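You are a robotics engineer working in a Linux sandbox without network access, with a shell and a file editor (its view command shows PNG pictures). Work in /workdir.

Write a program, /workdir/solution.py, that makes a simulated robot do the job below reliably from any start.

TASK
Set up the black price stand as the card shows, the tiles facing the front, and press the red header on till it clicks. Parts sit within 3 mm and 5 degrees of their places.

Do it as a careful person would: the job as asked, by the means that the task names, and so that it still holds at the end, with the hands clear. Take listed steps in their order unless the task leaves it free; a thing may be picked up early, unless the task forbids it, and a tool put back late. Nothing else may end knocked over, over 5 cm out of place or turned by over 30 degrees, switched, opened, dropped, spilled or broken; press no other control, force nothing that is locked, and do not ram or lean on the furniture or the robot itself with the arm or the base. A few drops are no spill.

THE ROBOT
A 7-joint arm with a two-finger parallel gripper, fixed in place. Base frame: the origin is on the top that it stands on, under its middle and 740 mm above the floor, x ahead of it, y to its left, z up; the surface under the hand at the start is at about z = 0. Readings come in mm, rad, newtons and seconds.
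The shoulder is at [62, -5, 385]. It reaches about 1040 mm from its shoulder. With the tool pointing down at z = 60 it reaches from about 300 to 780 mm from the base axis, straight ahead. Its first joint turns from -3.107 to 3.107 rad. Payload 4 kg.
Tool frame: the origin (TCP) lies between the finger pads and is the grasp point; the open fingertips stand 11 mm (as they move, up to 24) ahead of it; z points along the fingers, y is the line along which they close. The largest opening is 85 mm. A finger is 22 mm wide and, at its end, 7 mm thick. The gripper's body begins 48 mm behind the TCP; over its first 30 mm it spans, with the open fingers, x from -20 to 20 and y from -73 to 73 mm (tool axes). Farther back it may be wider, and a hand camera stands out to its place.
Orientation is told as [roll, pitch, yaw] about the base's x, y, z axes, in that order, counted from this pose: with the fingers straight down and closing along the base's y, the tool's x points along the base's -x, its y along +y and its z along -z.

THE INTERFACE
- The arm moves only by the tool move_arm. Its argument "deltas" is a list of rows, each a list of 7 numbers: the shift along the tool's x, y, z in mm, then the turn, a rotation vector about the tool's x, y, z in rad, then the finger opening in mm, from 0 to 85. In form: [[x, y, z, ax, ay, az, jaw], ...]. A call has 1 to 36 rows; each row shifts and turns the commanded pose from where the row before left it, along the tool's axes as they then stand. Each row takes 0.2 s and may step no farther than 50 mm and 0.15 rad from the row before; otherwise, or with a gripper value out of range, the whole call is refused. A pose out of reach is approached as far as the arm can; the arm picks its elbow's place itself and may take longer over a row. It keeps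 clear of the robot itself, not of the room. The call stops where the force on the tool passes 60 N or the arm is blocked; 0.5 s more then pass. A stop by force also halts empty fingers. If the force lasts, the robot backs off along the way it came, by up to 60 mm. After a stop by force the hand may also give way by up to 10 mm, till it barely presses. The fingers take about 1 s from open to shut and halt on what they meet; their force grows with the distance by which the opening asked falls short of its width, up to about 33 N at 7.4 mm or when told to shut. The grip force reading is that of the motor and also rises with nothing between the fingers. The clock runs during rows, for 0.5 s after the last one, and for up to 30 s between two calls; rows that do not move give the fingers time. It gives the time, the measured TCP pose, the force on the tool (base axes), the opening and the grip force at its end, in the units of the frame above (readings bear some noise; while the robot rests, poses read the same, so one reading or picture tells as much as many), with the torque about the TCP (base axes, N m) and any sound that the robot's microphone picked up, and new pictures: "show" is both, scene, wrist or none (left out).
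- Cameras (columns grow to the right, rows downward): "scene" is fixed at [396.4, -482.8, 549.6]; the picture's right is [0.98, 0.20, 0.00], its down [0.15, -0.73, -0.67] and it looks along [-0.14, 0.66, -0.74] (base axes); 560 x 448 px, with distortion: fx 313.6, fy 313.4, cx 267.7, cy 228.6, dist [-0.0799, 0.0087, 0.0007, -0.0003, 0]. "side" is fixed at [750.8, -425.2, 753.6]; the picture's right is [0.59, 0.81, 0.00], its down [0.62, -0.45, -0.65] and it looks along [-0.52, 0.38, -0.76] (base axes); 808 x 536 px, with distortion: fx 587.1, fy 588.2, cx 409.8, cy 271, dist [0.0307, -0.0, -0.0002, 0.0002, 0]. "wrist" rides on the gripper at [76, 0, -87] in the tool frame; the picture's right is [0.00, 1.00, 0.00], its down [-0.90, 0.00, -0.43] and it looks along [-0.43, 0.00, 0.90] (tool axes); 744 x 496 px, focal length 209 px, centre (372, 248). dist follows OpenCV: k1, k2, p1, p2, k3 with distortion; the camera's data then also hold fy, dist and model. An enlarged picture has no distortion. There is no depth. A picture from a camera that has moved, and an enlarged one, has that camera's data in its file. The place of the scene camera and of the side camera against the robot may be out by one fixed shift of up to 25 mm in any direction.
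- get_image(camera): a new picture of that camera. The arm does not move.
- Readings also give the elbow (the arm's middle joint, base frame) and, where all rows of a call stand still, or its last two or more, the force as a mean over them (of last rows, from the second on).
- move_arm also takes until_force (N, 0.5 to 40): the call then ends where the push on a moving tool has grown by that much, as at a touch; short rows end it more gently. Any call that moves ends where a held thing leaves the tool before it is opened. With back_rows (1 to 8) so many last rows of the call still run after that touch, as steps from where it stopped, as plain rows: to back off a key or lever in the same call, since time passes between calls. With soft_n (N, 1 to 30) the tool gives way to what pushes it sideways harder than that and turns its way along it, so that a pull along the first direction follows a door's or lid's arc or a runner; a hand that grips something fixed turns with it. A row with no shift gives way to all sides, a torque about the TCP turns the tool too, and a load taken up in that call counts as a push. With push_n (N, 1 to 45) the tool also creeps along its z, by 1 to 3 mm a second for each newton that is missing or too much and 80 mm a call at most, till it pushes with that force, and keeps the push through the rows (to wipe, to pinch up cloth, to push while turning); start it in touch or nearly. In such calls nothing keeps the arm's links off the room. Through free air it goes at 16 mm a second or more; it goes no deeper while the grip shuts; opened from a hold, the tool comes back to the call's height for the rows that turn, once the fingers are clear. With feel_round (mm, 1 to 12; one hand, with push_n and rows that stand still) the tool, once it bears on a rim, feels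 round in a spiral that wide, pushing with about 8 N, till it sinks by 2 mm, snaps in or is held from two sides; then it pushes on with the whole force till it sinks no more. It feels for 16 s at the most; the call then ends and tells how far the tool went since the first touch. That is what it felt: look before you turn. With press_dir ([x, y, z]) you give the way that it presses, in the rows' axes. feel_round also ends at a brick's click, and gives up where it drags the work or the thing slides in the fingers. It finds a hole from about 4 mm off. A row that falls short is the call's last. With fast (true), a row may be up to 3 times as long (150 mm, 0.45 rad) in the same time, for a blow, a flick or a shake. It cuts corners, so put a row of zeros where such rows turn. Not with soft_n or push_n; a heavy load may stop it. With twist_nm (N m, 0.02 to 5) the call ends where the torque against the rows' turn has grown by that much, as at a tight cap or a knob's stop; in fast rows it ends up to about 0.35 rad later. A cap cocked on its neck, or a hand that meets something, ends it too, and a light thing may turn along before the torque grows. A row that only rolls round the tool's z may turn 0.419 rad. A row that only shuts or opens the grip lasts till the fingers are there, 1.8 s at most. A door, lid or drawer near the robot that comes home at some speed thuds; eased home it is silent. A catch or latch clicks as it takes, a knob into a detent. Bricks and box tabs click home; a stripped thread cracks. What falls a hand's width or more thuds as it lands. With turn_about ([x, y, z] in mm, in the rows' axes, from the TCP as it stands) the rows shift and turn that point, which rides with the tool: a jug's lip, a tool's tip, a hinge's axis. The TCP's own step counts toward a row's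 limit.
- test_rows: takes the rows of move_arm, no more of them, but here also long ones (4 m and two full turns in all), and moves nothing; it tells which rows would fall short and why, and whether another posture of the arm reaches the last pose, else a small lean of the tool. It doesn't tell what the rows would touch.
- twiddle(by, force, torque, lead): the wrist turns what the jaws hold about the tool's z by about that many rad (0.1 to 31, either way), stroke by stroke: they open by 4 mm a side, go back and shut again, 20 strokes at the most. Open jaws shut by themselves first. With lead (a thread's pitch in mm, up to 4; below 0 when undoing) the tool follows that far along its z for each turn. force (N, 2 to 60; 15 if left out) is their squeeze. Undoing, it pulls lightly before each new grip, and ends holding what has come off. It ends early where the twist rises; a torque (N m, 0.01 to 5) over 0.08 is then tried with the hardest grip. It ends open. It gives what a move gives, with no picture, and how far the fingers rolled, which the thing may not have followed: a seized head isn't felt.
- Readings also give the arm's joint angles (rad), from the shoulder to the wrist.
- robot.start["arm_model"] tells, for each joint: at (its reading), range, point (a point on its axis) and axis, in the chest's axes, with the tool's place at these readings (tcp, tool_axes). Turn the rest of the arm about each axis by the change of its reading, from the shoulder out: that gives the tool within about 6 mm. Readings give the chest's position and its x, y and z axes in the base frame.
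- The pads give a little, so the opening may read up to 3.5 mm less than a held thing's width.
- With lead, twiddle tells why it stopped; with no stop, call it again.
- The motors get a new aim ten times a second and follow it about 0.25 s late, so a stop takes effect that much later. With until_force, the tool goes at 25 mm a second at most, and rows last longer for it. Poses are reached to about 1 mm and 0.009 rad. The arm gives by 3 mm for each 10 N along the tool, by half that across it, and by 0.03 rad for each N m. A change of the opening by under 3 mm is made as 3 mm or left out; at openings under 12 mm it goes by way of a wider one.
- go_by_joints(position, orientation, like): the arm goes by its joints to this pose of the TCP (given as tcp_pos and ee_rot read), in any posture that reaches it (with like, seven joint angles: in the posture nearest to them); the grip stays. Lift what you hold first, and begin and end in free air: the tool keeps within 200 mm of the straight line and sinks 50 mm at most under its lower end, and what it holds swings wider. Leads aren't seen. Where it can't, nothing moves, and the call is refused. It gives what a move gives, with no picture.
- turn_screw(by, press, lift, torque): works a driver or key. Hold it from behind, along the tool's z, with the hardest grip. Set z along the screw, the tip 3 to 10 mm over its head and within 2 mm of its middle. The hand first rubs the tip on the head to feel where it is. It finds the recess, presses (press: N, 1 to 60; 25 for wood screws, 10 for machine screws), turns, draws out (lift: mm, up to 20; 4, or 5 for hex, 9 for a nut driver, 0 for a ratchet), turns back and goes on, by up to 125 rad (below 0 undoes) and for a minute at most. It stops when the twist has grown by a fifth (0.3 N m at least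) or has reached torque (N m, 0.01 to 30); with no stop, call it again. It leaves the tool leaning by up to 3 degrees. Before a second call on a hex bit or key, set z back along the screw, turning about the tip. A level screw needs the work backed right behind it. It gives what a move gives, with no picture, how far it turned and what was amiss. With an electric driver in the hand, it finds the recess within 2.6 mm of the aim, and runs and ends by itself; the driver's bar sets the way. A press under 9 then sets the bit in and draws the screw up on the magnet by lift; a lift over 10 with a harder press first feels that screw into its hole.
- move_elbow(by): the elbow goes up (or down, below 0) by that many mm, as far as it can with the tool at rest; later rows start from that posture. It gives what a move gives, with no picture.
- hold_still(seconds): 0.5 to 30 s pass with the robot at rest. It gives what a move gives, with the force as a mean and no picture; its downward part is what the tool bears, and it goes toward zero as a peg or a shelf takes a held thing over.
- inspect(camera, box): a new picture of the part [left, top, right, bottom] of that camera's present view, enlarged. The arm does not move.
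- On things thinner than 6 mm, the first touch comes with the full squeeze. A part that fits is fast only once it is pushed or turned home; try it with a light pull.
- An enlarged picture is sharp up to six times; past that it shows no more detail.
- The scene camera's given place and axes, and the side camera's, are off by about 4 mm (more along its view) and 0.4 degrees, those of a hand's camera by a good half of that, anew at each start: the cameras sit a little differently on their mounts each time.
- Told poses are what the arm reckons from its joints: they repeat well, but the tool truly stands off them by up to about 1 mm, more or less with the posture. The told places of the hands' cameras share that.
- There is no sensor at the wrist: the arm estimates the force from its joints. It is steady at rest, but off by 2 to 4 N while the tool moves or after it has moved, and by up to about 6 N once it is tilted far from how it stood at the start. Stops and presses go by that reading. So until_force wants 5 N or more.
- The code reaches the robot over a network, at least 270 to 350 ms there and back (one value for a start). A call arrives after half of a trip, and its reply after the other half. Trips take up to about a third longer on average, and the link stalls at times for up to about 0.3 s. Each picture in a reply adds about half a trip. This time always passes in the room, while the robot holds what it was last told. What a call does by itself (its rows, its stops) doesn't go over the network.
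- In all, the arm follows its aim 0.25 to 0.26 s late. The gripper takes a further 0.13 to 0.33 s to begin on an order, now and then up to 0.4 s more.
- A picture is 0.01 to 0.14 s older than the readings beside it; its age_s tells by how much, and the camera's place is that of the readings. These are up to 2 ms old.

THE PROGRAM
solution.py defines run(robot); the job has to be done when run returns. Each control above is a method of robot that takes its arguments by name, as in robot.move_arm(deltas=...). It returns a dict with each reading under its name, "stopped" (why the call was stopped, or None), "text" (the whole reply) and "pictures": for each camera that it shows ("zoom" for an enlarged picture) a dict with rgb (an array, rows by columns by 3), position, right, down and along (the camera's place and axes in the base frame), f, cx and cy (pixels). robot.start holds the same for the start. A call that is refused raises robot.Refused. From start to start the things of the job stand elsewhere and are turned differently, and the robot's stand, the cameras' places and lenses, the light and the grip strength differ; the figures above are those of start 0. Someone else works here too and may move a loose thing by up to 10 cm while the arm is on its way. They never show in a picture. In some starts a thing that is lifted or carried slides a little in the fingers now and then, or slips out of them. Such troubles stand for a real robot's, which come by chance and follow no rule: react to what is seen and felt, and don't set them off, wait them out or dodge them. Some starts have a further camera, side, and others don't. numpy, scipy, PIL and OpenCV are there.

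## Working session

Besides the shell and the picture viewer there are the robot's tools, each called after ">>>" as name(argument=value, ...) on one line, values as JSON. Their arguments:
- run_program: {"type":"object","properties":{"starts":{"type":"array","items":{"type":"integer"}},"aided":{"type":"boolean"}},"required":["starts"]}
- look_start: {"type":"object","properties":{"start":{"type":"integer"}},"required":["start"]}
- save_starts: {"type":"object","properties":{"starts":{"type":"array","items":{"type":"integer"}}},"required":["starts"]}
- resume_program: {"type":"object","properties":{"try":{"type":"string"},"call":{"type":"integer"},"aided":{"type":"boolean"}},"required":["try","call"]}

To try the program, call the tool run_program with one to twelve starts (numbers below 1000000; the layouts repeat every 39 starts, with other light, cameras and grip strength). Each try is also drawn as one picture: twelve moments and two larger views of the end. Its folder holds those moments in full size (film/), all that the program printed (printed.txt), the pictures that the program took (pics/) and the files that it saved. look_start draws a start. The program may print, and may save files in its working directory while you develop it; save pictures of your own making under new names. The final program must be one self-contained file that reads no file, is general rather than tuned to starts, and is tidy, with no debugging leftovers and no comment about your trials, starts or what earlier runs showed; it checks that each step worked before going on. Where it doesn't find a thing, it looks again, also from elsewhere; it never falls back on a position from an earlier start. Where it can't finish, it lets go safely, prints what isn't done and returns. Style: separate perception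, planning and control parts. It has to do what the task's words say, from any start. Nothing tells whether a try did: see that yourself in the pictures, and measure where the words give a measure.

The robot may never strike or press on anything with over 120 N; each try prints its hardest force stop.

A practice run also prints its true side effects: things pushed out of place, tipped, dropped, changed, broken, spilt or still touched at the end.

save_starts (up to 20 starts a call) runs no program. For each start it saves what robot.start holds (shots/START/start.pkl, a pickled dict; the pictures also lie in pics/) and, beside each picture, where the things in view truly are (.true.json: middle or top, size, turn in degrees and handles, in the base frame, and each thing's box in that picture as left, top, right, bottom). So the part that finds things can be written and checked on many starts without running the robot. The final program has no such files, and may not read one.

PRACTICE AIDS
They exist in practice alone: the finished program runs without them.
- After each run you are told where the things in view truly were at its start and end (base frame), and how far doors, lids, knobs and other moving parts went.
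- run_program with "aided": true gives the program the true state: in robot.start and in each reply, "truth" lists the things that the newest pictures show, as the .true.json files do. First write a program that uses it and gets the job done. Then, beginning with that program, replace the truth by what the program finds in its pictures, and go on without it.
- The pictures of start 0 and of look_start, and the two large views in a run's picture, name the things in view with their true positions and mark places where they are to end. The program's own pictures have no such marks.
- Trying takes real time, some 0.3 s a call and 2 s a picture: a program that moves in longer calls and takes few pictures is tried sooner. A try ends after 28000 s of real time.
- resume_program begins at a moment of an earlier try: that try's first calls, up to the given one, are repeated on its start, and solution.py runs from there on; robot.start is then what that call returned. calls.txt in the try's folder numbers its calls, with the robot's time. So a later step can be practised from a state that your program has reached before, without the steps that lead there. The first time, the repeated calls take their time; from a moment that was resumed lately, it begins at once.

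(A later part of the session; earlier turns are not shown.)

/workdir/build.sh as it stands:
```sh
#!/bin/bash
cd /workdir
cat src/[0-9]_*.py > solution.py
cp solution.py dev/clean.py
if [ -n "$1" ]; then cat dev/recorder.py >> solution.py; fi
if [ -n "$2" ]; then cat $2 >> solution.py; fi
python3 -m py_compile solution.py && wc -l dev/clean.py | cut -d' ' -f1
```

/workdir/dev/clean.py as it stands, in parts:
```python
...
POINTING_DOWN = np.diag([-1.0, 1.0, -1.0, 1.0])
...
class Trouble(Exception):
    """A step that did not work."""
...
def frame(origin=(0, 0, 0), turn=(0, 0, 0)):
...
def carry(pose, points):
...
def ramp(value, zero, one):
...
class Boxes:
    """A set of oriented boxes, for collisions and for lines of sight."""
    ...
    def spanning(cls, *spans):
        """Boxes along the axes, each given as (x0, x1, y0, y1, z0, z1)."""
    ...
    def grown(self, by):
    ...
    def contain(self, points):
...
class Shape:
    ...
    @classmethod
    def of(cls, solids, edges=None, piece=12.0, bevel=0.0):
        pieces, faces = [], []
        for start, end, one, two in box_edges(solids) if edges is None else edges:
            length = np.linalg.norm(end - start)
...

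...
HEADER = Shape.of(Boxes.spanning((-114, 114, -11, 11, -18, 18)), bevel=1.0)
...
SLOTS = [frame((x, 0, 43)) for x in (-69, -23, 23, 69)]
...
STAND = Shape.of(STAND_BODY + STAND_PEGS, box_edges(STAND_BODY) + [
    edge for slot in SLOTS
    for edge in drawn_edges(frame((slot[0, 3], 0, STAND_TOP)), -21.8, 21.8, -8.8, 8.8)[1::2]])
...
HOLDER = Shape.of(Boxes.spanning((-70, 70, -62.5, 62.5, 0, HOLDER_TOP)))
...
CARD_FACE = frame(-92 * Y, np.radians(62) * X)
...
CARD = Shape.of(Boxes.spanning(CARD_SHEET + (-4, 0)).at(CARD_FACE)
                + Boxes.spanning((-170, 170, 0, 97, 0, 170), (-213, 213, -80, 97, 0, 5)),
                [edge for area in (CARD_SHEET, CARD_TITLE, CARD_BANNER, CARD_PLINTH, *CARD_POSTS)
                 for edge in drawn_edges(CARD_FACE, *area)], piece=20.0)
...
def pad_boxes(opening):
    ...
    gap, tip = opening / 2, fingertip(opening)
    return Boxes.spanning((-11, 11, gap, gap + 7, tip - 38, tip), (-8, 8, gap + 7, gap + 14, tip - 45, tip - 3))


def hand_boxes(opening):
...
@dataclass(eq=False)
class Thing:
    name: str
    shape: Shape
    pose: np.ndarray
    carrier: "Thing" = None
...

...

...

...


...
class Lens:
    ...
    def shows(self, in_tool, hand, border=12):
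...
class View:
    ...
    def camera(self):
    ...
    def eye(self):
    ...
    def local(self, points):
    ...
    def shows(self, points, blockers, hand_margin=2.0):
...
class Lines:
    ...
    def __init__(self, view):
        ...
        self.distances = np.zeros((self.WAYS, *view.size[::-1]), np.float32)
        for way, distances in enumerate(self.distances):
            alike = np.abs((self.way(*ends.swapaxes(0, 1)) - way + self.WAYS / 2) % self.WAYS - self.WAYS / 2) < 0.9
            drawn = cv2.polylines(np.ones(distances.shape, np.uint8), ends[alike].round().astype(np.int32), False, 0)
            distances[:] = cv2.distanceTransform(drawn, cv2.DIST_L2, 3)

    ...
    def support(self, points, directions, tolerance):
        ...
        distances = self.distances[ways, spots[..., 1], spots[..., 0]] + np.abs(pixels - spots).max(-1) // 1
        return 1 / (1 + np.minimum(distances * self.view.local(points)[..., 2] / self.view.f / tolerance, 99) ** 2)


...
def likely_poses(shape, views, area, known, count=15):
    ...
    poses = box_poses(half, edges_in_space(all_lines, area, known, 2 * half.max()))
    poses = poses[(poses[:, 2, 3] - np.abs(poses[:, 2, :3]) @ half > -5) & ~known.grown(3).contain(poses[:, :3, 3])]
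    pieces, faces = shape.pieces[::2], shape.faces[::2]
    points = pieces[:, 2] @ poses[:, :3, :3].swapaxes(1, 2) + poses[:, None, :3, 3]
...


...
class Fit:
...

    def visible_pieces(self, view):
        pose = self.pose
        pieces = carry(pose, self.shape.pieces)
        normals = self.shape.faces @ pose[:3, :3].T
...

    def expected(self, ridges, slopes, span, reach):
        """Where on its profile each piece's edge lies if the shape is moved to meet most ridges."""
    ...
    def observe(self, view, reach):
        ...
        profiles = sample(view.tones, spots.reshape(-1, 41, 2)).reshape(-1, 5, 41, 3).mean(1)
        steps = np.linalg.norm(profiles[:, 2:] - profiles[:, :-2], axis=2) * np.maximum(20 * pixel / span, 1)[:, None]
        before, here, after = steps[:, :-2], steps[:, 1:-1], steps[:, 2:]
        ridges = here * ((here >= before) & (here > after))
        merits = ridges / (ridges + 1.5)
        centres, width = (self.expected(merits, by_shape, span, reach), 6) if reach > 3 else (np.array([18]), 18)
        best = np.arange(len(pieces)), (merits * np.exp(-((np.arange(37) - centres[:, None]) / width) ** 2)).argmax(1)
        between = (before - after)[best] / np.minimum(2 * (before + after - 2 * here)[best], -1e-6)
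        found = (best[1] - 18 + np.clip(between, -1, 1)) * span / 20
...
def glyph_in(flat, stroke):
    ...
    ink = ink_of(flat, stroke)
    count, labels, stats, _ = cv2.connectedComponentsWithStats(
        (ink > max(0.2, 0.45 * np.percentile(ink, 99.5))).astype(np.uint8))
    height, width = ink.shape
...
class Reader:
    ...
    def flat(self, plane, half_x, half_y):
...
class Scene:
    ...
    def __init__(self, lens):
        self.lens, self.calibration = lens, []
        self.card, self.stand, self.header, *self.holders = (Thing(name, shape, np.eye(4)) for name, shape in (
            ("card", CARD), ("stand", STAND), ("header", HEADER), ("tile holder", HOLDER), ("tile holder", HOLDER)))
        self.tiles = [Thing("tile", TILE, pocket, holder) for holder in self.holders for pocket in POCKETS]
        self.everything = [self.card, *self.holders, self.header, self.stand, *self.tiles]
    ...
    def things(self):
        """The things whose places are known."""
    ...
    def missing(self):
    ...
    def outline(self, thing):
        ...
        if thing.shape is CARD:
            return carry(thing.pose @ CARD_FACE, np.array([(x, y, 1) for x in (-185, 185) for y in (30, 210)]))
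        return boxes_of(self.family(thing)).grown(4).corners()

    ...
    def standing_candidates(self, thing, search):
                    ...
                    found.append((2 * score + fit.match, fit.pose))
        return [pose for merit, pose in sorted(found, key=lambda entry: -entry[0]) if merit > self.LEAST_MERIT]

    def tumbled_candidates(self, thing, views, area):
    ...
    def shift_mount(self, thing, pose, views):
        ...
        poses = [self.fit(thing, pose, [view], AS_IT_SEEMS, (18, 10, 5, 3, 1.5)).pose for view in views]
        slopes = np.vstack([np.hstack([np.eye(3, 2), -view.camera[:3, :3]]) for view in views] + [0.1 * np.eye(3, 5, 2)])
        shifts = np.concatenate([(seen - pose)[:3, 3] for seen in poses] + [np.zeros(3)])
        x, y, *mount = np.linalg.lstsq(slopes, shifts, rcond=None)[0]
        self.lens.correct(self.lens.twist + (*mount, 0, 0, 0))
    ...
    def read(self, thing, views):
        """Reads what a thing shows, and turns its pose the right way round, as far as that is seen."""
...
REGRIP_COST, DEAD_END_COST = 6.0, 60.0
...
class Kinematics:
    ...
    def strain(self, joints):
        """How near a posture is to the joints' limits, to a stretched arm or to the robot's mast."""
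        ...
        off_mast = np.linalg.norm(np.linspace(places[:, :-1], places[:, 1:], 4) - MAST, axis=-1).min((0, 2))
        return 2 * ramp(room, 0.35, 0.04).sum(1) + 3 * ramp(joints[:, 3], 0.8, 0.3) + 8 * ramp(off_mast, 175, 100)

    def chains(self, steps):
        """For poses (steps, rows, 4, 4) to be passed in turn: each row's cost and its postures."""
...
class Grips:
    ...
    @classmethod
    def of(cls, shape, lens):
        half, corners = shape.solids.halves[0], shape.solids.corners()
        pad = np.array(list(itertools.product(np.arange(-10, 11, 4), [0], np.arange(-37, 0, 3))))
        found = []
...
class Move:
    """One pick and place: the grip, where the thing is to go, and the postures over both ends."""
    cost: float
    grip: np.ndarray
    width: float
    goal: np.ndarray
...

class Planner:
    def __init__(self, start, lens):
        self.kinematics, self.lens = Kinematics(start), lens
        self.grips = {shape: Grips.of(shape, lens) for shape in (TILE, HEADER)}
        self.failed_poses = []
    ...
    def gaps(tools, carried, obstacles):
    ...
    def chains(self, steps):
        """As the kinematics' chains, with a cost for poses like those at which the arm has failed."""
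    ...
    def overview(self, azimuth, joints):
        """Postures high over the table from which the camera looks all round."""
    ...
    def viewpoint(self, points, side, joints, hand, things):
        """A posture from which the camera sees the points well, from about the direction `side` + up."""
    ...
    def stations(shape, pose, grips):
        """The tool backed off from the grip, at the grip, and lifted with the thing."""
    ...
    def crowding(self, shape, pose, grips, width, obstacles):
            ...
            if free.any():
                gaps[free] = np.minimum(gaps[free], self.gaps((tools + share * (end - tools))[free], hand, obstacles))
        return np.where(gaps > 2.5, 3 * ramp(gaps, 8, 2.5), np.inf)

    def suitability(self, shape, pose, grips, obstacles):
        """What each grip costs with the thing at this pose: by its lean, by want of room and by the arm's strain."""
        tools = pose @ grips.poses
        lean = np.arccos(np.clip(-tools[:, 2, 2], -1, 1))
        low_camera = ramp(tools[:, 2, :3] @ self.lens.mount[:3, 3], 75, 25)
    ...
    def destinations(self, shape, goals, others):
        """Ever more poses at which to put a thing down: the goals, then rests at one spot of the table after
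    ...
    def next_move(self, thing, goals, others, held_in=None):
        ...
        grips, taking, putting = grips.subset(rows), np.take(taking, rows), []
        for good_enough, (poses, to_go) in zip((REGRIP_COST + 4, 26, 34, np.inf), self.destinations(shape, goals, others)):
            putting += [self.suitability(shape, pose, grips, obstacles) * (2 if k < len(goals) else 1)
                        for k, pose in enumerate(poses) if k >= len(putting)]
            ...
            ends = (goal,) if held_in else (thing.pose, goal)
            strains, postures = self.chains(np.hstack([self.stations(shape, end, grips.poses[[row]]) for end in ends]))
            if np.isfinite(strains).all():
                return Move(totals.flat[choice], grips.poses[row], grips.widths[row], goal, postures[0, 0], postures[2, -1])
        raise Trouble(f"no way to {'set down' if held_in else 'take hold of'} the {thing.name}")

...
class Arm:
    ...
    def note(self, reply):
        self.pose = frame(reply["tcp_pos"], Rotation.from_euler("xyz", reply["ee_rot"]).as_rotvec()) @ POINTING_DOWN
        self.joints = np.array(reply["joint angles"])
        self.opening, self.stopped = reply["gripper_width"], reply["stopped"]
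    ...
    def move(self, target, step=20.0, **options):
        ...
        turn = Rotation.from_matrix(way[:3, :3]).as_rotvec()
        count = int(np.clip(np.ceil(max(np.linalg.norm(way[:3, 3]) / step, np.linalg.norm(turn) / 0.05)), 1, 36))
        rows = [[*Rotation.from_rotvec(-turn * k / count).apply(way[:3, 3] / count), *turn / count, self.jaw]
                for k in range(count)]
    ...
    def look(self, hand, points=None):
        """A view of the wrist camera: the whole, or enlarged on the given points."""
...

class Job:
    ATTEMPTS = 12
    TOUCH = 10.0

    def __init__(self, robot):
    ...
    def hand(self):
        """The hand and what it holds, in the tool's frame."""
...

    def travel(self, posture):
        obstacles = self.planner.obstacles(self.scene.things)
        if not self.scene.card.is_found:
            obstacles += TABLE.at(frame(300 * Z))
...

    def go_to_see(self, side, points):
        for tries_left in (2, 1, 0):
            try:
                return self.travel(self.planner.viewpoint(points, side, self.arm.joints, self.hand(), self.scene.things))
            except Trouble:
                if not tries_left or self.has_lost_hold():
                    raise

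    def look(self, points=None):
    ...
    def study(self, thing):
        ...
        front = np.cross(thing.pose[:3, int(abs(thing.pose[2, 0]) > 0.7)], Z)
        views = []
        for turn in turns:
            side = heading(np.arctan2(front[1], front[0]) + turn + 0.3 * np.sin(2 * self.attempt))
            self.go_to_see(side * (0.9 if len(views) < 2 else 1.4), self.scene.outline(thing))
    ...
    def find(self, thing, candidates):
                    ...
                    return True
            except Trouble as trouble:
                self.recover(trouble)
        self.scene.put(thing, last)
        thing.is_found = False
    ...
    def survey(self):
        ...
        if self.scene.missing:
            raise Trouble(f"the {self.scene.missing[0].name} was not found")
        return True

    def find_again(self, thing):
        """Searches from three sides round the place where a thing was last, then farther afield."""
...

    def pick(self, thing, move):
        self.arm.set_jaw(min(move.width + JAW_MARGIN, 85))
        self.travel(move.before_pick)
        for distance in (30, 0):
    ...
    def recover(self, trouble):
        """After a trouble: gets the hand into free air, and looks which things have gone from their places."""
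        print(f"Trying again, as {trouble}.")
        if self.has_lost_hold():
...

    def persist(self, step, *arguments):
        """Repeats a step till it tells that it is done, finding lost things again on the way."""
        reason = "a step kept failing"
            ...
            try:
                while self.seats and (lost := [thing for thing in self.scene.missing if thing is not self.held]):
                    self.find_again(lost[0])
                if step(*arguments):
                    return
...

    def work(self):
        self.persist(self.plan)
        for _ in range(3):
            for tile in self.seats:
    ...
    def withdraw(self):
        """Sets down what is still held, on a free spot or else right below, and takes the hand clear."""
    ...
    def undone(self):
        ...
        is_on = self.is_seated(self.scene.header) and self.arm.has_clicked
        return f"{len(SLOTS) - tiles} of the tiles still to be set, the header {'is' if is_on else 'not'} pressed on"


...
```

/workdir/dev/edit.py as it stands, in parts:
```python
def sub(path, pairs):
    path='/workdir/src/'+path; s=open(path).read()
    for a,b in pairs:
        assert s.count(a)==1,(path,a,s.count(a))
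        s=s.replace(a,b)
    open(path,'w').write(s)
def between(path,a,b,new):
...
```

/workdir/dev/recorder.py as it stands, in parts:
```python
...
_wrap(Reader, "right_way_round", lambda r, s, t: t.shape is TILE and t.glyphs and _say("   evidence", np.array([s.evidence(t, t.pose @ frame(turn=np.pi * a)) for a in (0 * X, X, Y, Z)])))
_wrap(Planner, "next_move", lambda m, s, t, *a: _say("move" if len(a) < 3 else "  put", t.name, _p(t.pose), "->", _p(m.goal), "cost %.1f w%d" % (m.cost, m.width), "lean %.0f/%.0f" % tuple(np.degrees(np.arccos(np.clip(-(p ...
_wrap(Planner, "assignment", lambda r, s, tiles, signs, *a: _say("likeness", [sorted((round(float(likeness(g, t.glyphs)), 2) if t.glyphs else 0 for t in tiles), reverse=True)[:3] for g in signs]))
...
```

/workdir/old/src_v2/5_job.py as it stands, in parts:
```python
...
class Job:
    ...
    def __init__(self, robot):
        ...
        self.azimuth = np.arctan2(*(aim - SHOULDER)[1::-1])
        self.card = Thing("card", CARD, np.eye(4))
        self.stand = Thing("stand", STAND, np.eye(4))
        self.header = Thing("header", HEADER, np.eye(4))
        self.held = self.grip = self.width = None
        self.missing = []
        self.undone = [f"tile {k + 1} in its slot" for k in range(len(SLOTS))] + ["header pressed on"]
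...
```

```bash
cd /workdir/dev && python3 - <<'E'
from edit import *
sub(G,[('''    return Boxes.spanning((-11, 11, gap, gap + 7, tip - 38, tip), (-8, 8, gap + 7, gap + 14, tip - 45, tip - 3))
''','''    return Boxes.spanning((-11, 11, gap, gap + 7, tip - 38, tip),
                          (-8, 8, gap + 7, gap + 14, tip - 45, tip - 3))
'''),
('''class Thing:
    name: str
''','''class Thing:
    """A thing of the job: where it is, what carries it and which signs it shows."""
    name: str
'''),
('''    def of(cls, solids, edges=None, piece=12.0, bevel=0.0):
''','''    def of(cls, solids, edges=None, piece=12.0, bevel=0.0):
        """The shape of these solids, with their own edges or with the given ones."""
'''),
])
sub(P,[('''        for way, distances in enumerate(self.distances):
            alike = np.abs((self.way(*ends.swapaxes(0, 1)) - way + self.WAYS / 2) % self.WAYS - self.WAYS / 2) < 0.9
            drawn = cv2.polylines(np.ones(distances.shape, np.uint8), ends[alike].round().astype(np.int32), False, 0)
''','''        ways, strokes = self.way(*ends.swapaxes(0, 1)), ends.round().astype(np.int32)
        for way, distances in enumerate(self.distances):
            alike = np.abs((ways - way + self.WAYS / 2) % self.WAYS - self.WAYS / 2) < 0.9
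            drawn = cv2.polylines(np.ones(distances.shape, np.uint8), strokes[alike], False, 0)
'''),
('''        return 1 / (1 + np.minimum(distances * self.view.local(points)[..., 2] / self.view.f / tolerance, 99) ** 2)
''','''        misses = distances * self.view.local(points)[..., 2] / self.view.f
        return 1 / (1 + np.minimum(misses / tolerance, 99) ** 2)
'''),
('''    poses = poses[(poses[:, 2, 3] - np.abs(poses[:, 2, :3]) @ half > -5) & ~known.grown(3).contain(poses[:, :3, 3])]
''','''    above_table = poses[:, 2, 3] - np.abs(poses[:, 2, :3]) @ half > -5
    poses = poses[above_table & ~known.grown(3).contain(poses[:, :3, 3])]
'''),
('''        steps = np.linalg.norm(profiles[:, 2:] - profiles[:, :-2], axis=2) * np.maximum(20 * pixel / span, 1)[:, None]
''','''        steps = np.linalg.norm(profiles[:, 2:] - profiles[:, :-2], axis=2)
        steps = steps * np.maximum(20 * pixel / span, 1)[:, None]
'''),
('''        centres, width = (self.expected(merits, by_shape, span, reach), 6) if reach > 3 else (np.array([18]), 18)
        best = np.arange(len(pieces)), (merits * np.exp(-((np.arange(37) - centres[:, None]) / width) ** 2)).argmax(1)
''','''        if reach > 3:
            centres, width = self.expected(merits, by_shape, span, reach), 6
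        else:
            centres, width = np.array([18]), 18
        nearness = np.exp(-((np.arange(37) - centres[:, None]) / width) ** 2)
        best = np.arange(len(pieces)), (merits * nearness).argmax(1)
'''),
('''        self.card, self.stand, self.header, *self.holders = (Thing(name, shape, np.eye(4)) for name, shape in (
            ("card", CARD), ("stand", STAND), ("header", HEADER), ("tile holder", HOLDER), ("tile holder", HOLDER)))
''','''        self.card = Thing("card", CARD, np.eye(4))
        self.stand = Thing("stand", STAND, np.eye(4))
        self.header = Thing("header", HEADER, np.eye(4))
        self.holders = [Thing("tile holder", HOLDER, np.eye(4)) for _ in range(2)]
'''),
('''            return carry(thing.pose @ CARD_FACE, np.array([(x, y, 1) for x in (-185, 185) for y in (30, 210)]))
''','''            corners = np.array([(x, y, 1) for x in (-185, 185) for y in (30, 210)])
            return carry(thing.pose @ CARD_FACE, corners)
'''),
('''        return [pose for merit, pose in sorted(found, key=lambda entry: -entry[0]) if merit > self.LEAST_MERIT]
''','''        found.sort(key=lambda entry: -entry[0])
        return [pose for merit, pose in found if merit > self.LEAST_MERIT]
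'''),
('''        slopes = np.vstack([np.hstack([np.eye(3, 2), -view.camera[:3, :3]]) for view in views] + [0.1 * np.eye(3, 5, 2)])
''','''        slopes = np.vstack([np.hstack([np.eye(3, 2), -view.camera[:3, :3]]) for view in views]
                           + [0.1 * np.eye(3, 5, 2)])
'''),
('''    count, labels, stats, _ = cv2.connectedComponentsWithStats(
''','''    _, labels, stats, _ = cv2.connectedComponentsWithStats(
'''),
('''    def visible_pieces(self, view):
''','''    def visible_pieces(self, view):
        """The pieces of edge that a view shows, each drawn in by its bevel."""
'''),
])
sub(L,[('''        return 2 * ramp(room, 0.35, 0.04).sum(1) + 3 * ramp(joints[:, 3], 0.8, 0.3) + 8 * ramp(off_mast, 175, 100)
''','''        return (2 * ramp(room, 0.35, 0.04).sum(1) + 3 * ramp(joints[:, 3], 0.8, 0.3)
                + 8 * ramp(off_mast, 175, 100))
'''),
('''                gaps[free] = np.minimum(gaps[free], self.gaps((tools + share * (end - tools))[free], hand, obstacles))
''','''                on_the_way = (tools + share * (end - tools))[free]
                gaps[free] = np.minimum(gaps[free], self.gaps(on_the_way, hand, obstacles))
'''),
('''        """What each grip costs with the thing at this pose: by its lean, by want of room and by the arm's strain."""
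''','''        """What each grip costs with the thing at this pose: by its lean, by want of room and by the
        arm's strain."""
'''),
('''        for good_enough, (poses, to_go) in zip((REGRIP_COST + 4, 26, 34, np.inf), self.destinations(shape, goals, others)):
''','''        limits = REGRIP_COST + 4, 26, 34, np.inf
        for good_enough, (poses, to_go) in zip(limits, self.destinations(shape, goals, others)):
'''),
('''            strains, postures = self.chains(np.hstack([self.stations(shape, end, grips.poses[[row]]) for end in ends]))
            if np.isfinite(strains).all():
                return Move(totals.flat[choice], grips.poses[row], grips.widths[row], goal, postures[0, 0], postures[2, -1])
''','''            stations = np.hstack([self.stations(shape, end, grips.poses[[row]]) for end in ends])
            strains, postures = self.chains(stations)
            if np.isfinite(strains).all():
                return Move(grips.poses[row], grips.widths[row], goal, postures[0, 0], postures[2, -1])
'''),
('''    cost: float
    grip: np.ndarray
''','''    grip: np.ndarray
'''),
('''    def of(cls, shape, lens):
''','''    def of(cls, shape, lens):
        """All grips of a shape. Those cost less that hold it well and leave it in the camera's sight."""
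'''),
('''class Planner:
    def __init__''','''class Planner:
    """Works out routes, viewpoints and moves. It does not move the arm."""

    def __init__'''),
])
sub(C,[('''        self.pose = frame(reply["tcp_pos"], Rotation.from_euler("xyz", reply["ee_rot"]).as_rotvec()) @ POINTING_DOWN
''','''        turn = Rotation.from_euler("xyz", reply["ee_rot"]).as_rotvec()
        self.pose = frame(reply["tcp_pos"], turn) @ POINTING_DOWN
'''),
('''        count = int(np.clip(np.ceil(max(np.linalg.norm(way[:3, 3]) / step, np.linalg.norm(turn) / 0.05)), 1, 36))
''','''        needed = max(np.linalg.norm(way[:3, 3]) / step, np.linalg.norm(turn) / 0.05)
        count = int(np.clip(np.ceil(needed), 1, 36))
'''),
])
sub(J,[('''    def go_to_see(self, side, points):
        for tries_left in (2, 1, 0):
            try:
                return self.travel(self.planner.viewpoint(points, side, self.arm.joints, self.hand(), self.scene.things))
''','''    def go_to_see(self, side, points):
        """Takes the camera to where it sees the points from about that side."""
        for tries_left in (2, 1, 0):
            try:
                posture = self.planner.viewpoint(points, side, self.arm.joints, self.hand(), self.scene.things)
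                return self.travel(posture)
'''.replace("posture = self.planner.viewpoint(points, side, self.arm.joints, self.hand(), self.scene.things)\n                return self.travel(posture)",
 "return self.travel(\n                    self.planner.viewpoint(points, side, self.arm.joints, self.hand(), self.scene.things))")),
('''        views = []
        for posture in self.planner.overview(self.azimuth + (0, 0.6, -0.6, 1.2, -1.2)[self.attempt % 5], self.arm.joints):
''','''        views, aside = [], (0, 0.6, -0.6, 1.2, -1.2)[self.attempt % 5]
        for posture in self.planner.overview(self.azimuth + aside, self.arm.joints):
'''),
('''            raise Trouble(f"the {self.scene.missing[0].name} was not found")
        return True
''','''            raise Trouble(f"the {self.scene.missing[0].name} was not found")
'''),
('''        """After a trouble: gets the hand into free air, and looks which things have gone from their places."""
''','''        """After a trouble: gets the hand into free air, and looks which things have left their places."""
'''),
('''                while self.seats and (lost := [thing for thing in self.scene.missing if thing is not self.held]):
                    self.find_again(lost[0])
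''','''                while lost := self.lost_things():
                    self.find_again(lost[0])
'''),
('''    def persist(self, step, *arguments):
''','''    def lost_things(self):
        """The things that the survey had found and whose places are no longer known."""
        return [thing for thing in self.scene.missing if self.seats and thing is not self.held]

    def persist(self, step, *arguments):
'''),
('''        return f"{len(SLOTS) - tiles} of the tiles still to be set, the header {'is' if is_on else 'not'} pressed on"
''','''        return (f"{len(SLOTS) - tiles} of the tiles still to be set, "
                f"the header {'is' if is_on else 'not'} pressed on")
'''),
('''class Job:
    ATTEMPTS''','''class Job:
    """The steps of the job. Each is checked, and tried again if it did not work."""

    ATTEMPTS'''),
('''    def travel(self, posture):
''','''    def travel(self, posture):
        """Goes to a posture by a way that keeps clear of the known things."""
'''),
('''    def pick(self, thing, move):
''','''    def pick(self, thing, move):
        """Takes a thing in the move's grip and lifts it."""
'''),
('''    def work(self):
''','''    def work(self):
        """The whole job: reading, the tiles, the header and a last look."""
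'''),
('''    except Trouble as trouble:
        job.withdraw()
''','''    except Exception as trouble:
        job.withdraw()
'''),
])
s=open('recorder.py').read()
s=s.replace('"cost %.1f w%d" % (m.cost, m.width)','"w%d" % m.width')
open('recorder.py','w').write(s)
E
cd .. && grep -n "\.cost\b" src/*.py dev/recorder.py dev/x_drop.py; ./build.sh dev; awk 'length>110' dev/clean.py
```

```text
1849
```

```bash
cd /workdir/dev && OMP_NUM_THREADS=1 python3 survey.py 022,023 0
```

```text
022_start22 0 [0. 0. 0.] ['ok', 'ok', 'ok', 'ok', 'nocand'] 0.98 [0.31 0.58 0.62]
022_start23 0 [0. 0. 0.] ['ok', 'ok', 'ok', 'ok', 'nocand'] 0.97 [0.16 0.93 0.72]
023_start30 0 [0. 0. 0.] ['ok', 'ok', 'ok', 'ok', 'ok@1'] 0.97 [ 0. -0. -0.]
3 of 23 [[0.03 0.04 0.02]
 [0.15 0.49 0.07]]
```

>>> run_program(starts=[145,147,148,149,150,151,152,153,154,155,156,157])

```text
start 145: the program ran to its end; ended at 343 s after 138 calls; force stops 0; side effects: none; picture: runs/029_start145/film.png
truly, at the start (base frame, mm): price stand middle [494.0, 313.0, 42.0], turned 178.0 degrees; currency tile middle [754.0, 156.0, 39.0], turned -153.0 degrees; number two tile middle [782.0, 260.0, 39.0], turned -153.0 degrees; number six tile middle [282.0, 358.0, 39.0], turned -177.0 degrees; number two tile middle [214.0, 275.0, 39.0], turned -177.0 degrees; sale header middle [424.0, 173.0, 18.0], turned 168.0 degrees; number four tile middle [210.0, 355.0, 39.0], turned -177.0 degrees; number nine tile middle [286.0, 278.0, 39.0], turned -177.0 degrees; tile holder middle [248.0, 316.0, 9.0], turned -177.0 degrees
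truly, at the end (base frame, mm): price stand middle [494.0, 313.0, 42.0], turned 178.0 degrees; currency tile middle [563.0, 311.0, 43.0], turned 178.0 degrees; number two tile middle [517.0, 313.0, 43.0], turned 178.0 degrees; number six tile middle [472.0, 314.0, 43.0], turned 178.0 degrees; number two tile middle [425.0, 316.0, 43.0], turned 178.0 degrees; sale header middle [494.0, 313.0, 92.0], turned -2.0 degrees; number nine tile middle [286.0, 278.0, 39.0], turned -177.0 degrees; number nine tile middle [718.0, 228.0, 39.0], turned -153.0 degrees; tile holder middle [248.0, 316.0, 9.0], turned -177.0 degrees; number four tile middle [210.0, 355.0, 39.0], turned -177.0 degrees; tile holder middle [768.0, 208.0, 9.0], turned -153.0 degrees; price change card middle [443.0, 0.0, 133.0], turned 180.0 degrees; number three tile middle [818.0, 189.0, 39.0], turned -153.0 degrees
The price stand is set up as the card shows, and the header has clicked on.
calls 138 cpu 22 MB 293

start 147: the program ran to its end; ended at 431 s after 169 calls; force stops 0; side effects: none; picture: runs/029_start147/film.png
truly, at the start (base frame, mm): price stand middle [460.0, 55.0, 42.0], turned 39.0 degrees; currency tile middle [334.0, -95.0, 39.0], turned 16.0 degrees; number two tile middle [287.0, -192.0, 39.0], turned 16.0 degrees; number six tile middle [692.0, 178.0, 39.0], turned 19.0 degrees; number two tile middle [735.0, 278.0, 39.0], turned 19.0 degrees; sale header middle [319.0, 81.0, 11.0], turned -125.0 degrees; price change card middle [301.0, 298.0, 133.0], turned 45.0 degrees; number nine tile middle [666.0, 254.0, 39.0], turned 19.0 degrees; tile holder middle [713.0, 228.0, 9.0], turned 19.0 degrees; number four tile middle [761.0, 202.0,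 39.0], turned 19.0 degrees
truly, at the end (base frame, mm): price stand middle [460.0, 55.0, 42.0], turned 39.0 degrees; currency tile middle [406.0, 11.0, 43.0], turned 39.0 degrees; number two tile middle [442.0, 40.0, 43.0], turned 39.0 degrees; number six tile middle [477.0, 69.0, 43.0], turned 39.0 degrees; number two tile middle [513.0, 98.0, 43.0], turned 39.0 degrees; sale header middle [460.0, 55.0, 92.0], turned -141.0 degrees; number nine tile middle [357.0, -172.0, 39.0], turned 16.0 degrees; tile holder middle [311.0, -144.0, 9.0], turned 16.0 degrees; number three tile middle [265.0, -115.0, 39.0], turned 16.0 degrees; number nine tile middle [666.0, 254.0, 39.0], turned 19.0 degrees; tile holder middle [713.0, 228.0, 9.0], turned 19.0 degrees; number four tile middle [761.0, 202.0, 39.0], turned 19.0 degrees; price change card middle [301.0, 298.0, 133.0], turned 45.0 degrees
Trying again, as the stand was not found.
The price stand is set up as the card shows, and the header has clicked on.
calls 169 cpu 52 MB 286

start 148: the program ran to its end; ended at 423 s after 161 calls; force stops 0; side effects: none; picture: runs/029_start148/film.png
truly, at the start (base frame, mm): price stand middle [335.0, 413.0, 42.0], turned 81.0 degrees; currency tile middle [323.0, 170.0, 39.0], turned 91.0 degrees; number two tile middle [404.0, 100.0, 39.0], turned 91.0 degrees; number six tile middle [339.0, 647.0, 39.0], turned 60.0 degrees; number two tile middle [306.0, 750.0, 39.0], turned 60.0 degrees; sale header middle [195.0, 391.0, 11.0], turned -105.0 degrees; number nine tile middle [403.0, 172.0, 39.0], turned 91.0 degrees; tile holder middle [364.0, 135.0, 9.0], turned 91.0 degrees; number three tile middle [324.0, 99.0, 39.0], turned 91.0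 degrees
truly, at the end (base frame, mm): price stand middle [335.0, 412.0, 42.0], turned 81.0 degrees; currency tile middle [324.0, 344.0, 43.0], turned 80.0 degrees; number two tile middle [331.0, 389.0, 43.0], turned 80.0 degrees; number six tile middle [339.0, 434.0, 43.0], turned 81.0 degrees; number two tile middle [346.0, 480.0, 43.0], turned 81.0 degrees; sale header middle [335.0, 412.0, 92.0], turned 81.0 degrees; number nine tile middle [403.0, 172.0, 39.0], turned 91.0 degrees; tile holder middle [364.0, 135.0, 9.0], turned 91.0 degrees; number four tile middle [375.0, 709.0, 39.0], turned 60.0 degrees; number three tile middle [324.0, 99.0, 39.0], turned 91.0 degrees; number nine tile middle [270.0, 688.0, 39.0], turned 60.0 degrees; tile holder middle [322.0, 698.0, 9.0], turned 60.0 degrees; price change card middle [8.0, 484.0, 133.0], turned 92.0 degrees
The price stand is set up as the card shows, and the header has clicked on.
calls 161 cpu 39 MB 310

start 149: the program ran to its end; ended at 497 s after 189 calls; force stops 0; side effects: none; picture: runs/029_start149/film.png
truly, at the start (base frame, mm): price stand middle [275.0, 490.0, 42.0], turned -88.0 degrees; currency tile middle [187.0, 680.0, 39.0], turned -128.0 degrees; number two tile middle [168.0, 786.0, 39.0], turned -128.0 degrees; number six tile middle [235.0, 206.0, 39.0], turned -63.0 degrees; number two tile middle [338.0, 178.0, 39.0], turned -63.0 degrees; sale header middle [377.0, 540.0, 18.0], turned -88.0 degrees; number nine tile middle [123.0, 729.0, 39.0], turned -128.0 degrees; tile holder middle [177.0, 733.0, 9.0], turned -128.0 degrees
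truly, at the end (base frame, mm): price stand middle [271.0, 493.0, 42.0], turned -86.0 degrees; currency tile middle [267.0, 562.0, 43.0], turned -86.0 degrees; number two tile middle [270.0, 516.0, 43.0], turned -87.0 degrees; number six tile middle [273.0, 470.0, 43.0], turned -87.0 degrees; number two tile middle [276.0, 424.0, 43.0], turned -86.0 degrees; sale header middle [271.0, 493.0, 92.0], turned 94.0 degrees; number nine tile middle [306.0, 242.0, 39.0], turned -63.0 degrees; tile holder middle [287.0, 192.0, 9.0], turned -63.0 degrees; number three tile middle [231.0, 737.0, 39.0], turned -128.0 degrees; price change card middle [543.0, 539.0, 133.0], turned -89.0 degrees; number four tile middle [267.0, 142.0, 39.0], turned -63.0 degrees; number nine tile middle [123.0, 729.0, 39.0], turned -128.0 degrees; tile holder middle [177.0, 733.0, 9.0], turned -128.0 degrees
Trying again, as the tile did not come to rest in its place.
Trying again, as the tile did not come to rest in its place.
Trying again, as the tile did not come to rest in its place.
The price stand is set up as the card shows, and the header has clicked on.
calls 189 cpu 55 MB 293

start 150: the program ran to its end; ended at 522 s after 196 calls; force stops 0; side effects: none; picture: runs/029_start150/film.png
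truly, at the start (base frame, mm): price stand middle [446.0, 169.0, 42.0], turned -133.0 degrees; currency tile middle [598.0, 332.0, 39.0], turned -151.0 degrees; number two tile middle [623.0, 437.0, 39.0], turned -151.0 degrees; number six tile middle [301.0, -77.0, 39.0], turned -174.0 degrees; number two tile middle [238.0, -164.0, 39.0], turned -174.0 degrees; sale header middle [482.0, 18.0, 11.0], turned 58.0 degrees; number nine tile middle [559.0, 403.0, 39.0], turned -151.0 degrees; tile holder middle [610.0, 385.0, 9.0], turned -151.0 degrees; number three tile middle [661.0, 367.0, 39.0], turned -151.0 degrees; number four tile middle [229.0, -85.0, 39.0], turned -174.0 degrees; tile holder middle [270.0, -121.0, 9.0], turned -174.0 degrees
truly, at the end (base frame, mm): price stand middle [446.0, 169.0, 42.0], turned -133.0 degrees; currency tile middle [493.0, 220.0, 43.0], turned -133.0 degrees; number two tile middle [461.0, 186.0, 43.0], turned -132.0 degrees; number six tile middle [430.0, 152.0, 43.0], turned -133.0 degrees; number two tile middle [399.0, 118.0, 43.0], turned -133.0 degrees; sale header middle [446.0, 169.0, 92.0], turned 47.0 degrees; number nine tile middle [559.0, 403.0, 39.0], turned -151.0 degrees; tile holder middle [610.0, 385.0, 9.0], turned -151.0 degrees; number three tile middle [661.0, 367.0, 39.0], turned -151.0 degrees; number four tile middle [229.0, -85.0, 39.0], turned -174.0 degrees; price change card middle [664.0, -50.0, 133.0], turned -132.0 degrees; tile holder middle [270.0, -121.0, 9.0], turned -174.0 degrees; number nine tile middle [310.0, -156.0, 39.0], turned -174.0 degrees
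Trying again, as the header is not where it was.
The price stand is set up as the card shows, and the header has clicked on.
calls 196 cpu 62 MB 540

start 151: the program ran to its end; ended at 500 s after 199 calls; force stops 0; side effects: none; picture: runs/029_start151/film.png
truly, at the start (base frame, mm): price stand middle [515.0, -103.0, 42.0], turned 170.0 degrees; currency tile middle [773.0, -172.0, 39.0], turned -171.0 degrees; number two tile middle [832.0, -82.0, 39.0], turned -171.0 degrees; number six tile middle [324.0, -37.0, 39.0], turned -171.0 degrees; number two tile middle [265.0, -127.0, 39.0], turned -171.0 degrees; sale header middle [556.0, -209.0, 11.0], turned 8.0 degrees; price change card middle [502.0, -375.0, 133.0], turned -179.0 degrees; number nine tile middle [337.0, -116.0, 39.0], turned -171.0 degrees; tile holder middle [295.0, -82.0, 9.0], turned -171.0 degrees
truly, at the end (base frame, mm): price stand middle [515.0, -103.0, 42.0], turned 170.0 degrees; currency tile middle [583.0, -115.0, 43.0], turned 170.0 degrees; number two tile middle [537.0, -107.0, 43.0], turned 170.0 degrees; number six tile middle [492.0, -100.0, 43.0], turned 170.0 degrees; number two tile middle [446.0, -92.0, 43.0], turned 170.0 degrees; sale header middle [515.0, -103.0, 92.0], turned 170.0 degrees; number nine tile middle [337.0, -116.0, 39.0], turned -171.0 degrees; number nine tile middle [761.0, -93.0, 39.0], turned -171.0 degrees; tile holder middle [295.0, -82.0, 9.0], turned -171.0 degrees; number four tile middle [253.0, -48.0, 39.0], turned -171.0 degrees; tile holder middle [803.0, -127.0, 9.0], turned -171.0 degrees; price change card middle [502.0, -375.0, 133.0], turned -179.0 degrees; number three tile middle [844.0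, -162.0, 39.0], turned -171.0 degrees
Trying again, as the header is not where it was.
The price stand is set up as the card shows, and the header has clicked on.
calls 198 cpu 61 MB 463

start 152: the program ran to its end; ended at 331 s after 137 calls; force stops 0; side effects: none; picture: runs/029_start152/film.png
truly, at the start (base frame, mm): price stand middle [490.0, 308.0, 42.0], turned -151.0 degrees; currency tile middle [763.0, 185.0, 39.0], turned 177.0 degrees; number two tile middle [840.0, 261.0, 39.0], turned 177.0 degrees; number six tile middle [261.0, 403.0, 39.0], turned -180.0 degrees; number two tile middle [189.0, 322.0, 39.0], turned -180.0 degrees; sale header middle [527.0, 167.0, 18.0], turned -171.0 degrees; number nine tile middle [261.0, 323.0, 39.0], turned -180.0 degrees; number four tile middle [189.0, 402.0, 39.0], turned -180.0 degrees; tile holder middle [225.0, 362.0, 9.0], turned -180.0 degrees
truly, at the end (base frame, mm): price stand middle [489.0, 307.0, 42.0], turned -151.0 degrees; currency tile middle [549.0, 340.0, 43.0], turned -152.0 degrees; number two tile middle [509.0, 318.0, 43.0], turned -152.0 degrees; number six tile middle [469.0, 296.0, 43.0], turned -152.0 degrees; number two tile middle [428.0, 274.0, 43.0], turned -152.0 degrees; sale header middle [489.0, 307.0, 92.0], turned -151.0 degrees; number nine tile middle [261.0, 323.0, 39.0], turned -180.0 degrees; tile holder middle [225.0, 362.0, 9.0], turned -180.0 degrees; number four tile middle [189.0, 402.0, 39.0], turned -180.0 degrees; number nine tile middle [768.0, 265.0, 39.0], turned 177.0 degrees; price change card middle [531.0, 9.0, 133.0], turned 180.0 degrees; tile holder middle [802.0, 223.0, 9.0], turned 177.0 degrees; number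 three tile middle [835.0, 181.0, 39.0], turned 177.0 degrees
The price stand is set up as the card shows, and the header has clicked on.
calls 137 cpu 22 MB 295

start 153: the program ran to its end; ended at 420 s after 159 calls; force stops 0; side effects: none; picture: runs/029_start153/film.png
truly, at the start (base frame, mm): price stand middle [468.0, -181.0, 42.0], turned -159.0 degrees; currency tile middle [717.0, -263.0, 39.0], turned -170.0 degrees; number two tile middle [774.0, -172.0, 39.0], turned -170.0 degrees; number six tile middle [278.0, -166.0, 39.0], turned -180.0 degrees; number two tile middle [206.0, -246.0, 39.0], turned -180.0 degrees; sale header middle [429.0, -343.0, 18.0], turned 160.0 degrees; price change card middle [509.0, -532.0, 133.0], turned 174.0 degrees; number nine tile middle [278.0, -246.0, 39.0], turned -180.0 degrees; tile holder middle [242.0, -206.0, 9.0], turned -180.0 degrees; number four tile middle [206.0, -166.0, 39.0], turned -180.0 degrees; number nine tile middle [703.0, -184.0, 39.0], turned -170.0 degrees
truly, at the end (base frame, mm): price stand middle [468.0, -181.0, 42.0], turned -159.0 degrees; currency tile middle [533.0, -156.0, 43.0], turned -159.0 degrees; number two tile middle [490.0, -173.0, 43.0], turned -158.0 degrees; number six tile middle [447.0, -190.0, 43.0], turned -158.0 degrees; number two tile middle [404.0, -206.0, 43.0], turned -159.0 degrees; sale header middle [468.0, -181.0, 92.0], turned -159.0 degrees; number nine tile middle [278.0, -246.0, 39.0], turned 180.0 degrees; tile holder middle [242.0, -206.0, 9.0], turned -180.0 degrees; number four tile middle [206.0, -166.0, 39.0], turned -180.0 degrees; number nine tile middle [703.0, -184.0, 39.0], turned -170.0 degrees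; tile holder middle [746.0, -217.0, 9.0], turned -170.0 degrees; number three tile middle [788.0, -251.0, 39.0], turned -170.0 degrees; price change card middle [509.0, -532.0, 133.0], turned 174.0 degrees
Trying again, as the tile slipped out of the fingers.
The price stand is set up as the card shows, and the header has clicked on.
calls 159 cpu 27 MB 430

start 154: the program ran to its end; ended at 411 s after 158 calls; force stops 0; side effects: none; picture: runs/029_start154/film.png
truly, at the start (base frame, mm): price stand middle [445.0, -153.0, 42.0], turned -12.0 degrees; currency tile middle [632.0, -248.0, 39.0], turned 172.0 degrees; number two tile middle [715.0, -179.0, 39.0], turned 172.0 degrees; number six tile middle [181.0, -204.0, 39.0], turned 150.0 degrees; number two tile middle [78.0, -238.0, 39.0], turned 150.0 degrees; sale header middle [440.0, -296.0, 18.0], turned -175.0 degrees; price change card middle [302.0, -435.0, 133.0], turned 179.0 degrees; number nine tile middle [644.0, -169.0, 39.0], turned 172.0 degrees; number nine tile middle [141.0, -274.0, 39.0], turned 150.0 degrees; number four tile middle [118.0, -168.0, 39.0], turned 150.0 degrees; tile holder middle [673.0, -214.0, 9.0], turned 172.0 degrees; number three tile middle [703.0, -258.0, 39.0], turned 172.0 degrees; tile holder middle [130.0, -221.0, 9.0], turned 150.0 degrees
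truly, at the end (base frame, mm): price stand middle [451.0, -86.0, 42.0], turned -12.0 degrees; currency tile middle [383.0, -72.0, 43.0], turned -12.0 degrees; number two tile middle [428.0, -81.0, 43.0], turned -12.0 degrees; number six tile middle [474.0, -91.0, 43.0], turned -12.0 degrees; number two tile middle [518.0, -100.0, 43.0], turned -12.0 degrees; sale header middle [451.0, -86.0, 92.0], turned -12.0 degrees; number nine tile middle [644.0, -169.0, 39.0], turned 172.0 degrees; tile holder middle [673.0, -214.0, 9.0], turned 172.0 degrees; number three tile middle [703.0, -258.0, 39.0], turned 172.0 degrees; price change card middle [302.0, -435.0, 133.0], turned 179.0 degrees; number four tile middle [118.0, -168.0, 39.0], turned 150.0 degrees; number nine tile middle [141.0, -274.0, 39.0], turned 150.0 degrees; tile holder middle [130.0, -221.0, 9.0], turned 150.0 degrees
Trying again, as the stand is not where it was.
The price stand is set up as the card shows, and the header has clicked on.
calls 157 cpu 26 MB 296

start 155: the program ran to its end; ended at 308 s after 138 calls; force stops 0; side effects: none; picture: runs/029_start155/film.png
truly, at the start (base frame, mm): price stand middle [514.0, 100.0, 42.0], turned 46.0 degrees; currency tile middle [330.0, -29.0, 39.0], turned 41.0 degrees; number two tile middle [329.0, -137.0, 39.0], turned 41.0 degrees; number six tile middle [666.0, 256.0, 39.0], turned 15.0 degrees; number two tile middle [715.0, 352.0, 39.0], turned 15.0 degrees; sale header middle [447.0, 188.0, 18.0], turned 42.0 degrees; number nine tile middle [383.0, -89.0, 39.0], turned 41.0 degrees; price change card middle [270.0, 238.0, 133.0], turned 51.0 degrees; tile holder middle [329.0, -83.0, 9.0], turned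 41.0 degrees; number four tile middle [735.0, 274.0, 39.0], turned 15.0 degrees; number nine tile middle [645.0, 333.0, 39.0], turned 15.0 degrees; number three tile middle [276.0, -77.0, 39.0], turned 41.0 degrees; tile holder middle [690.0, 304.0, 9.0], turned 15.0 degrees
truly, at the end (base frame, mm): price stand middle [514.0, 100.0, 42.0], turned 46.0 degrees; currency tile middle [467.0, 50.0, 43.0], turned 46.0 degrees; number two tile middle [498.0, 83.0, 43.0], turned 46.0 degrees; number six tile middle [530.0, 116.0, 43.0], turned 46.0 degrees; number two tile middle [562.0, 149.0, 43.0], turned 46.0 degrees; sale header middle [514.0, 100.0, 92.0], turned 46.0 degrees; number nine tile middle [383.0, -89.0, 39.0], turned 41.0 degrees; number four tile middle [735.0, 274.0, 39.0], turned 15.0 degrees; tile holder middle [329.0, -83.0, 9.0], turned 41.0 degrees; number nine tile middle [645.0, 333.0, 39.0], turned 15.0 degrees; tile holder middle [690.0, 304.0, 9.0], turned 15.0 degrees; number three tile middle [276.0, -77.0, 39.0], turned 41.0 degrees; price change card middle [270.0, 238.0, 133.0], turned 51.0 degrees
The price stand is set up as the card shows, and the header has clicked on.
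calls 138 cpu 22 MB 296

start 156: the program ran to its end; ended at 415 s after 156 calls; force stops 0; side effects: none; picture: runs/029_start156/film.png
truly, at the start (base frame, mm): price stand middle [275.0, -142.0, 42.0], turned -163.0 degrees; currency tile middle [516.0, -305.0, 39.0], turned -164.0 degrees; number two tile middle [563.0, -209.0, 39.0], turned -164.0 degrees; number six tile middle [33.0, -176.0, 39.0], turned -158.0 degrees; number two tile middle [-5.0, -277.0, 39.0], turned -158.0 degrees; sale header middle [257.0, -313.0, 18.0], turned -178.0 degrees; price change card middle [300.0, -449.0, 133.0], turned 180.0 degrees; number nine tile middle [62.0, -250.0, 39.0], turned -158.0 degrees; tile holder middle [14.0, -226.0, 9.0], turned -158.0 degrees; number four tile middle [-34.0, -202.0, 39.0], turned -158.0 degrees
truly, at the end (base frame, mm): price stand middle [275.0, -142.0, 42.0], turned -163.0 degrees; currency tile middle [342.0, -122.0, 43.0], turned -163.0 degrees; number two tile middle [210.0, -162.0, 43.0], turned -163.0 degrees; number six tile middle [253.0, -149.0, 43.0], turned -163.0 degrees; number two tile middle [297.0, -135.0, 43.0], turned -163.0 degrees; sale header middle [275.0, -142.0, 92.0], turned -163.0 degrees; number nine tile middle [494.0, -228.0, 39.0], turned -164.0 degrees; tile holder middle [539.0, -257.0, 9.0], turned -164.0 degrees
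Trying again, as the header is not where it was.
The price stand is set up as the card shows, and the header has clicked on.
calls 156 cpu 30 MB 411

start 157: the program ran to its end; ended at 343 s after 137 calls; force stops 0; side effects: none; picture: runs/029_start157/film.png
truly, at the start (base frame, mm): price stand middle [433.0, 48.0, 42.0], turned -140.0 degrees; currency tile middle [651.0, 158.0, 39.0], turned -154.0 degrees; number two tile middle [681.0, 261.0, 39.0], turned -154.0 degrees; number six tile middle [241.0, -138.0, 39.0], turned -143.0 degrees; number two tile middle [232.0, -246.0, 39.0], turned -143.0 degrees; sale header middle [533.0, -14.0, 18.0], turned -148.0 degrees; price change card middle [664.0, -124.0, 133.0], turned -138.0 degrees; number nine tile middle [616.0, 230.0, 39.0], turned -154.0 degrees; number three tile middle [716.0, 189.0, 39.0], turned -154.0 degrees; tile holder middle [666.0, 210.0, 9.0], turned -154.0 degrees; number nine tile middle [289.0, -202.0, 39.0], turned -143.0 degrees
truly, at the end (base frame, mm): price stand middle [433.0, 48.0, 42.0], turned -140.0 degrees; currency tile middle [486.0, 91.0, 43.0], turned -140.0 degrees; number two tile middle [381.0, 4.0, 43.0], turned -140.0 degrees; number six tile middle [416.0, 33.0, 43.0], turned -140.0 degrees; number two tile middle [451.0, 62.0, 43.0], turned -140.0 degrees; sale header middle [433.0, 48.0, 92.0], turned 40.0 degrees; price change card middle [664.0, -124.0, 133.0], turned -138.0 degrees; number nine tile middle [616.0, 230.0, 39.0], turned -154.0 degrees; number nine tile middle [289.0, -202.0, 39.0], turned -143.0 degrees; tile holder middle [666.0, 210.0, 9.0], turned -154.0 degrees; number three tile middle [716.0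, 189.0, 39.0], turned -154.0 degrees; tile holder middle [236.0, -192.0, 9.0], turned -143.0 degrees; number four tile middle [183.0, -182.0, 39.0], turned -143.0 degrees
The price stand is set up as the card shows, and the header has clicked on.
calls 137 cpu 22 MB 291
```

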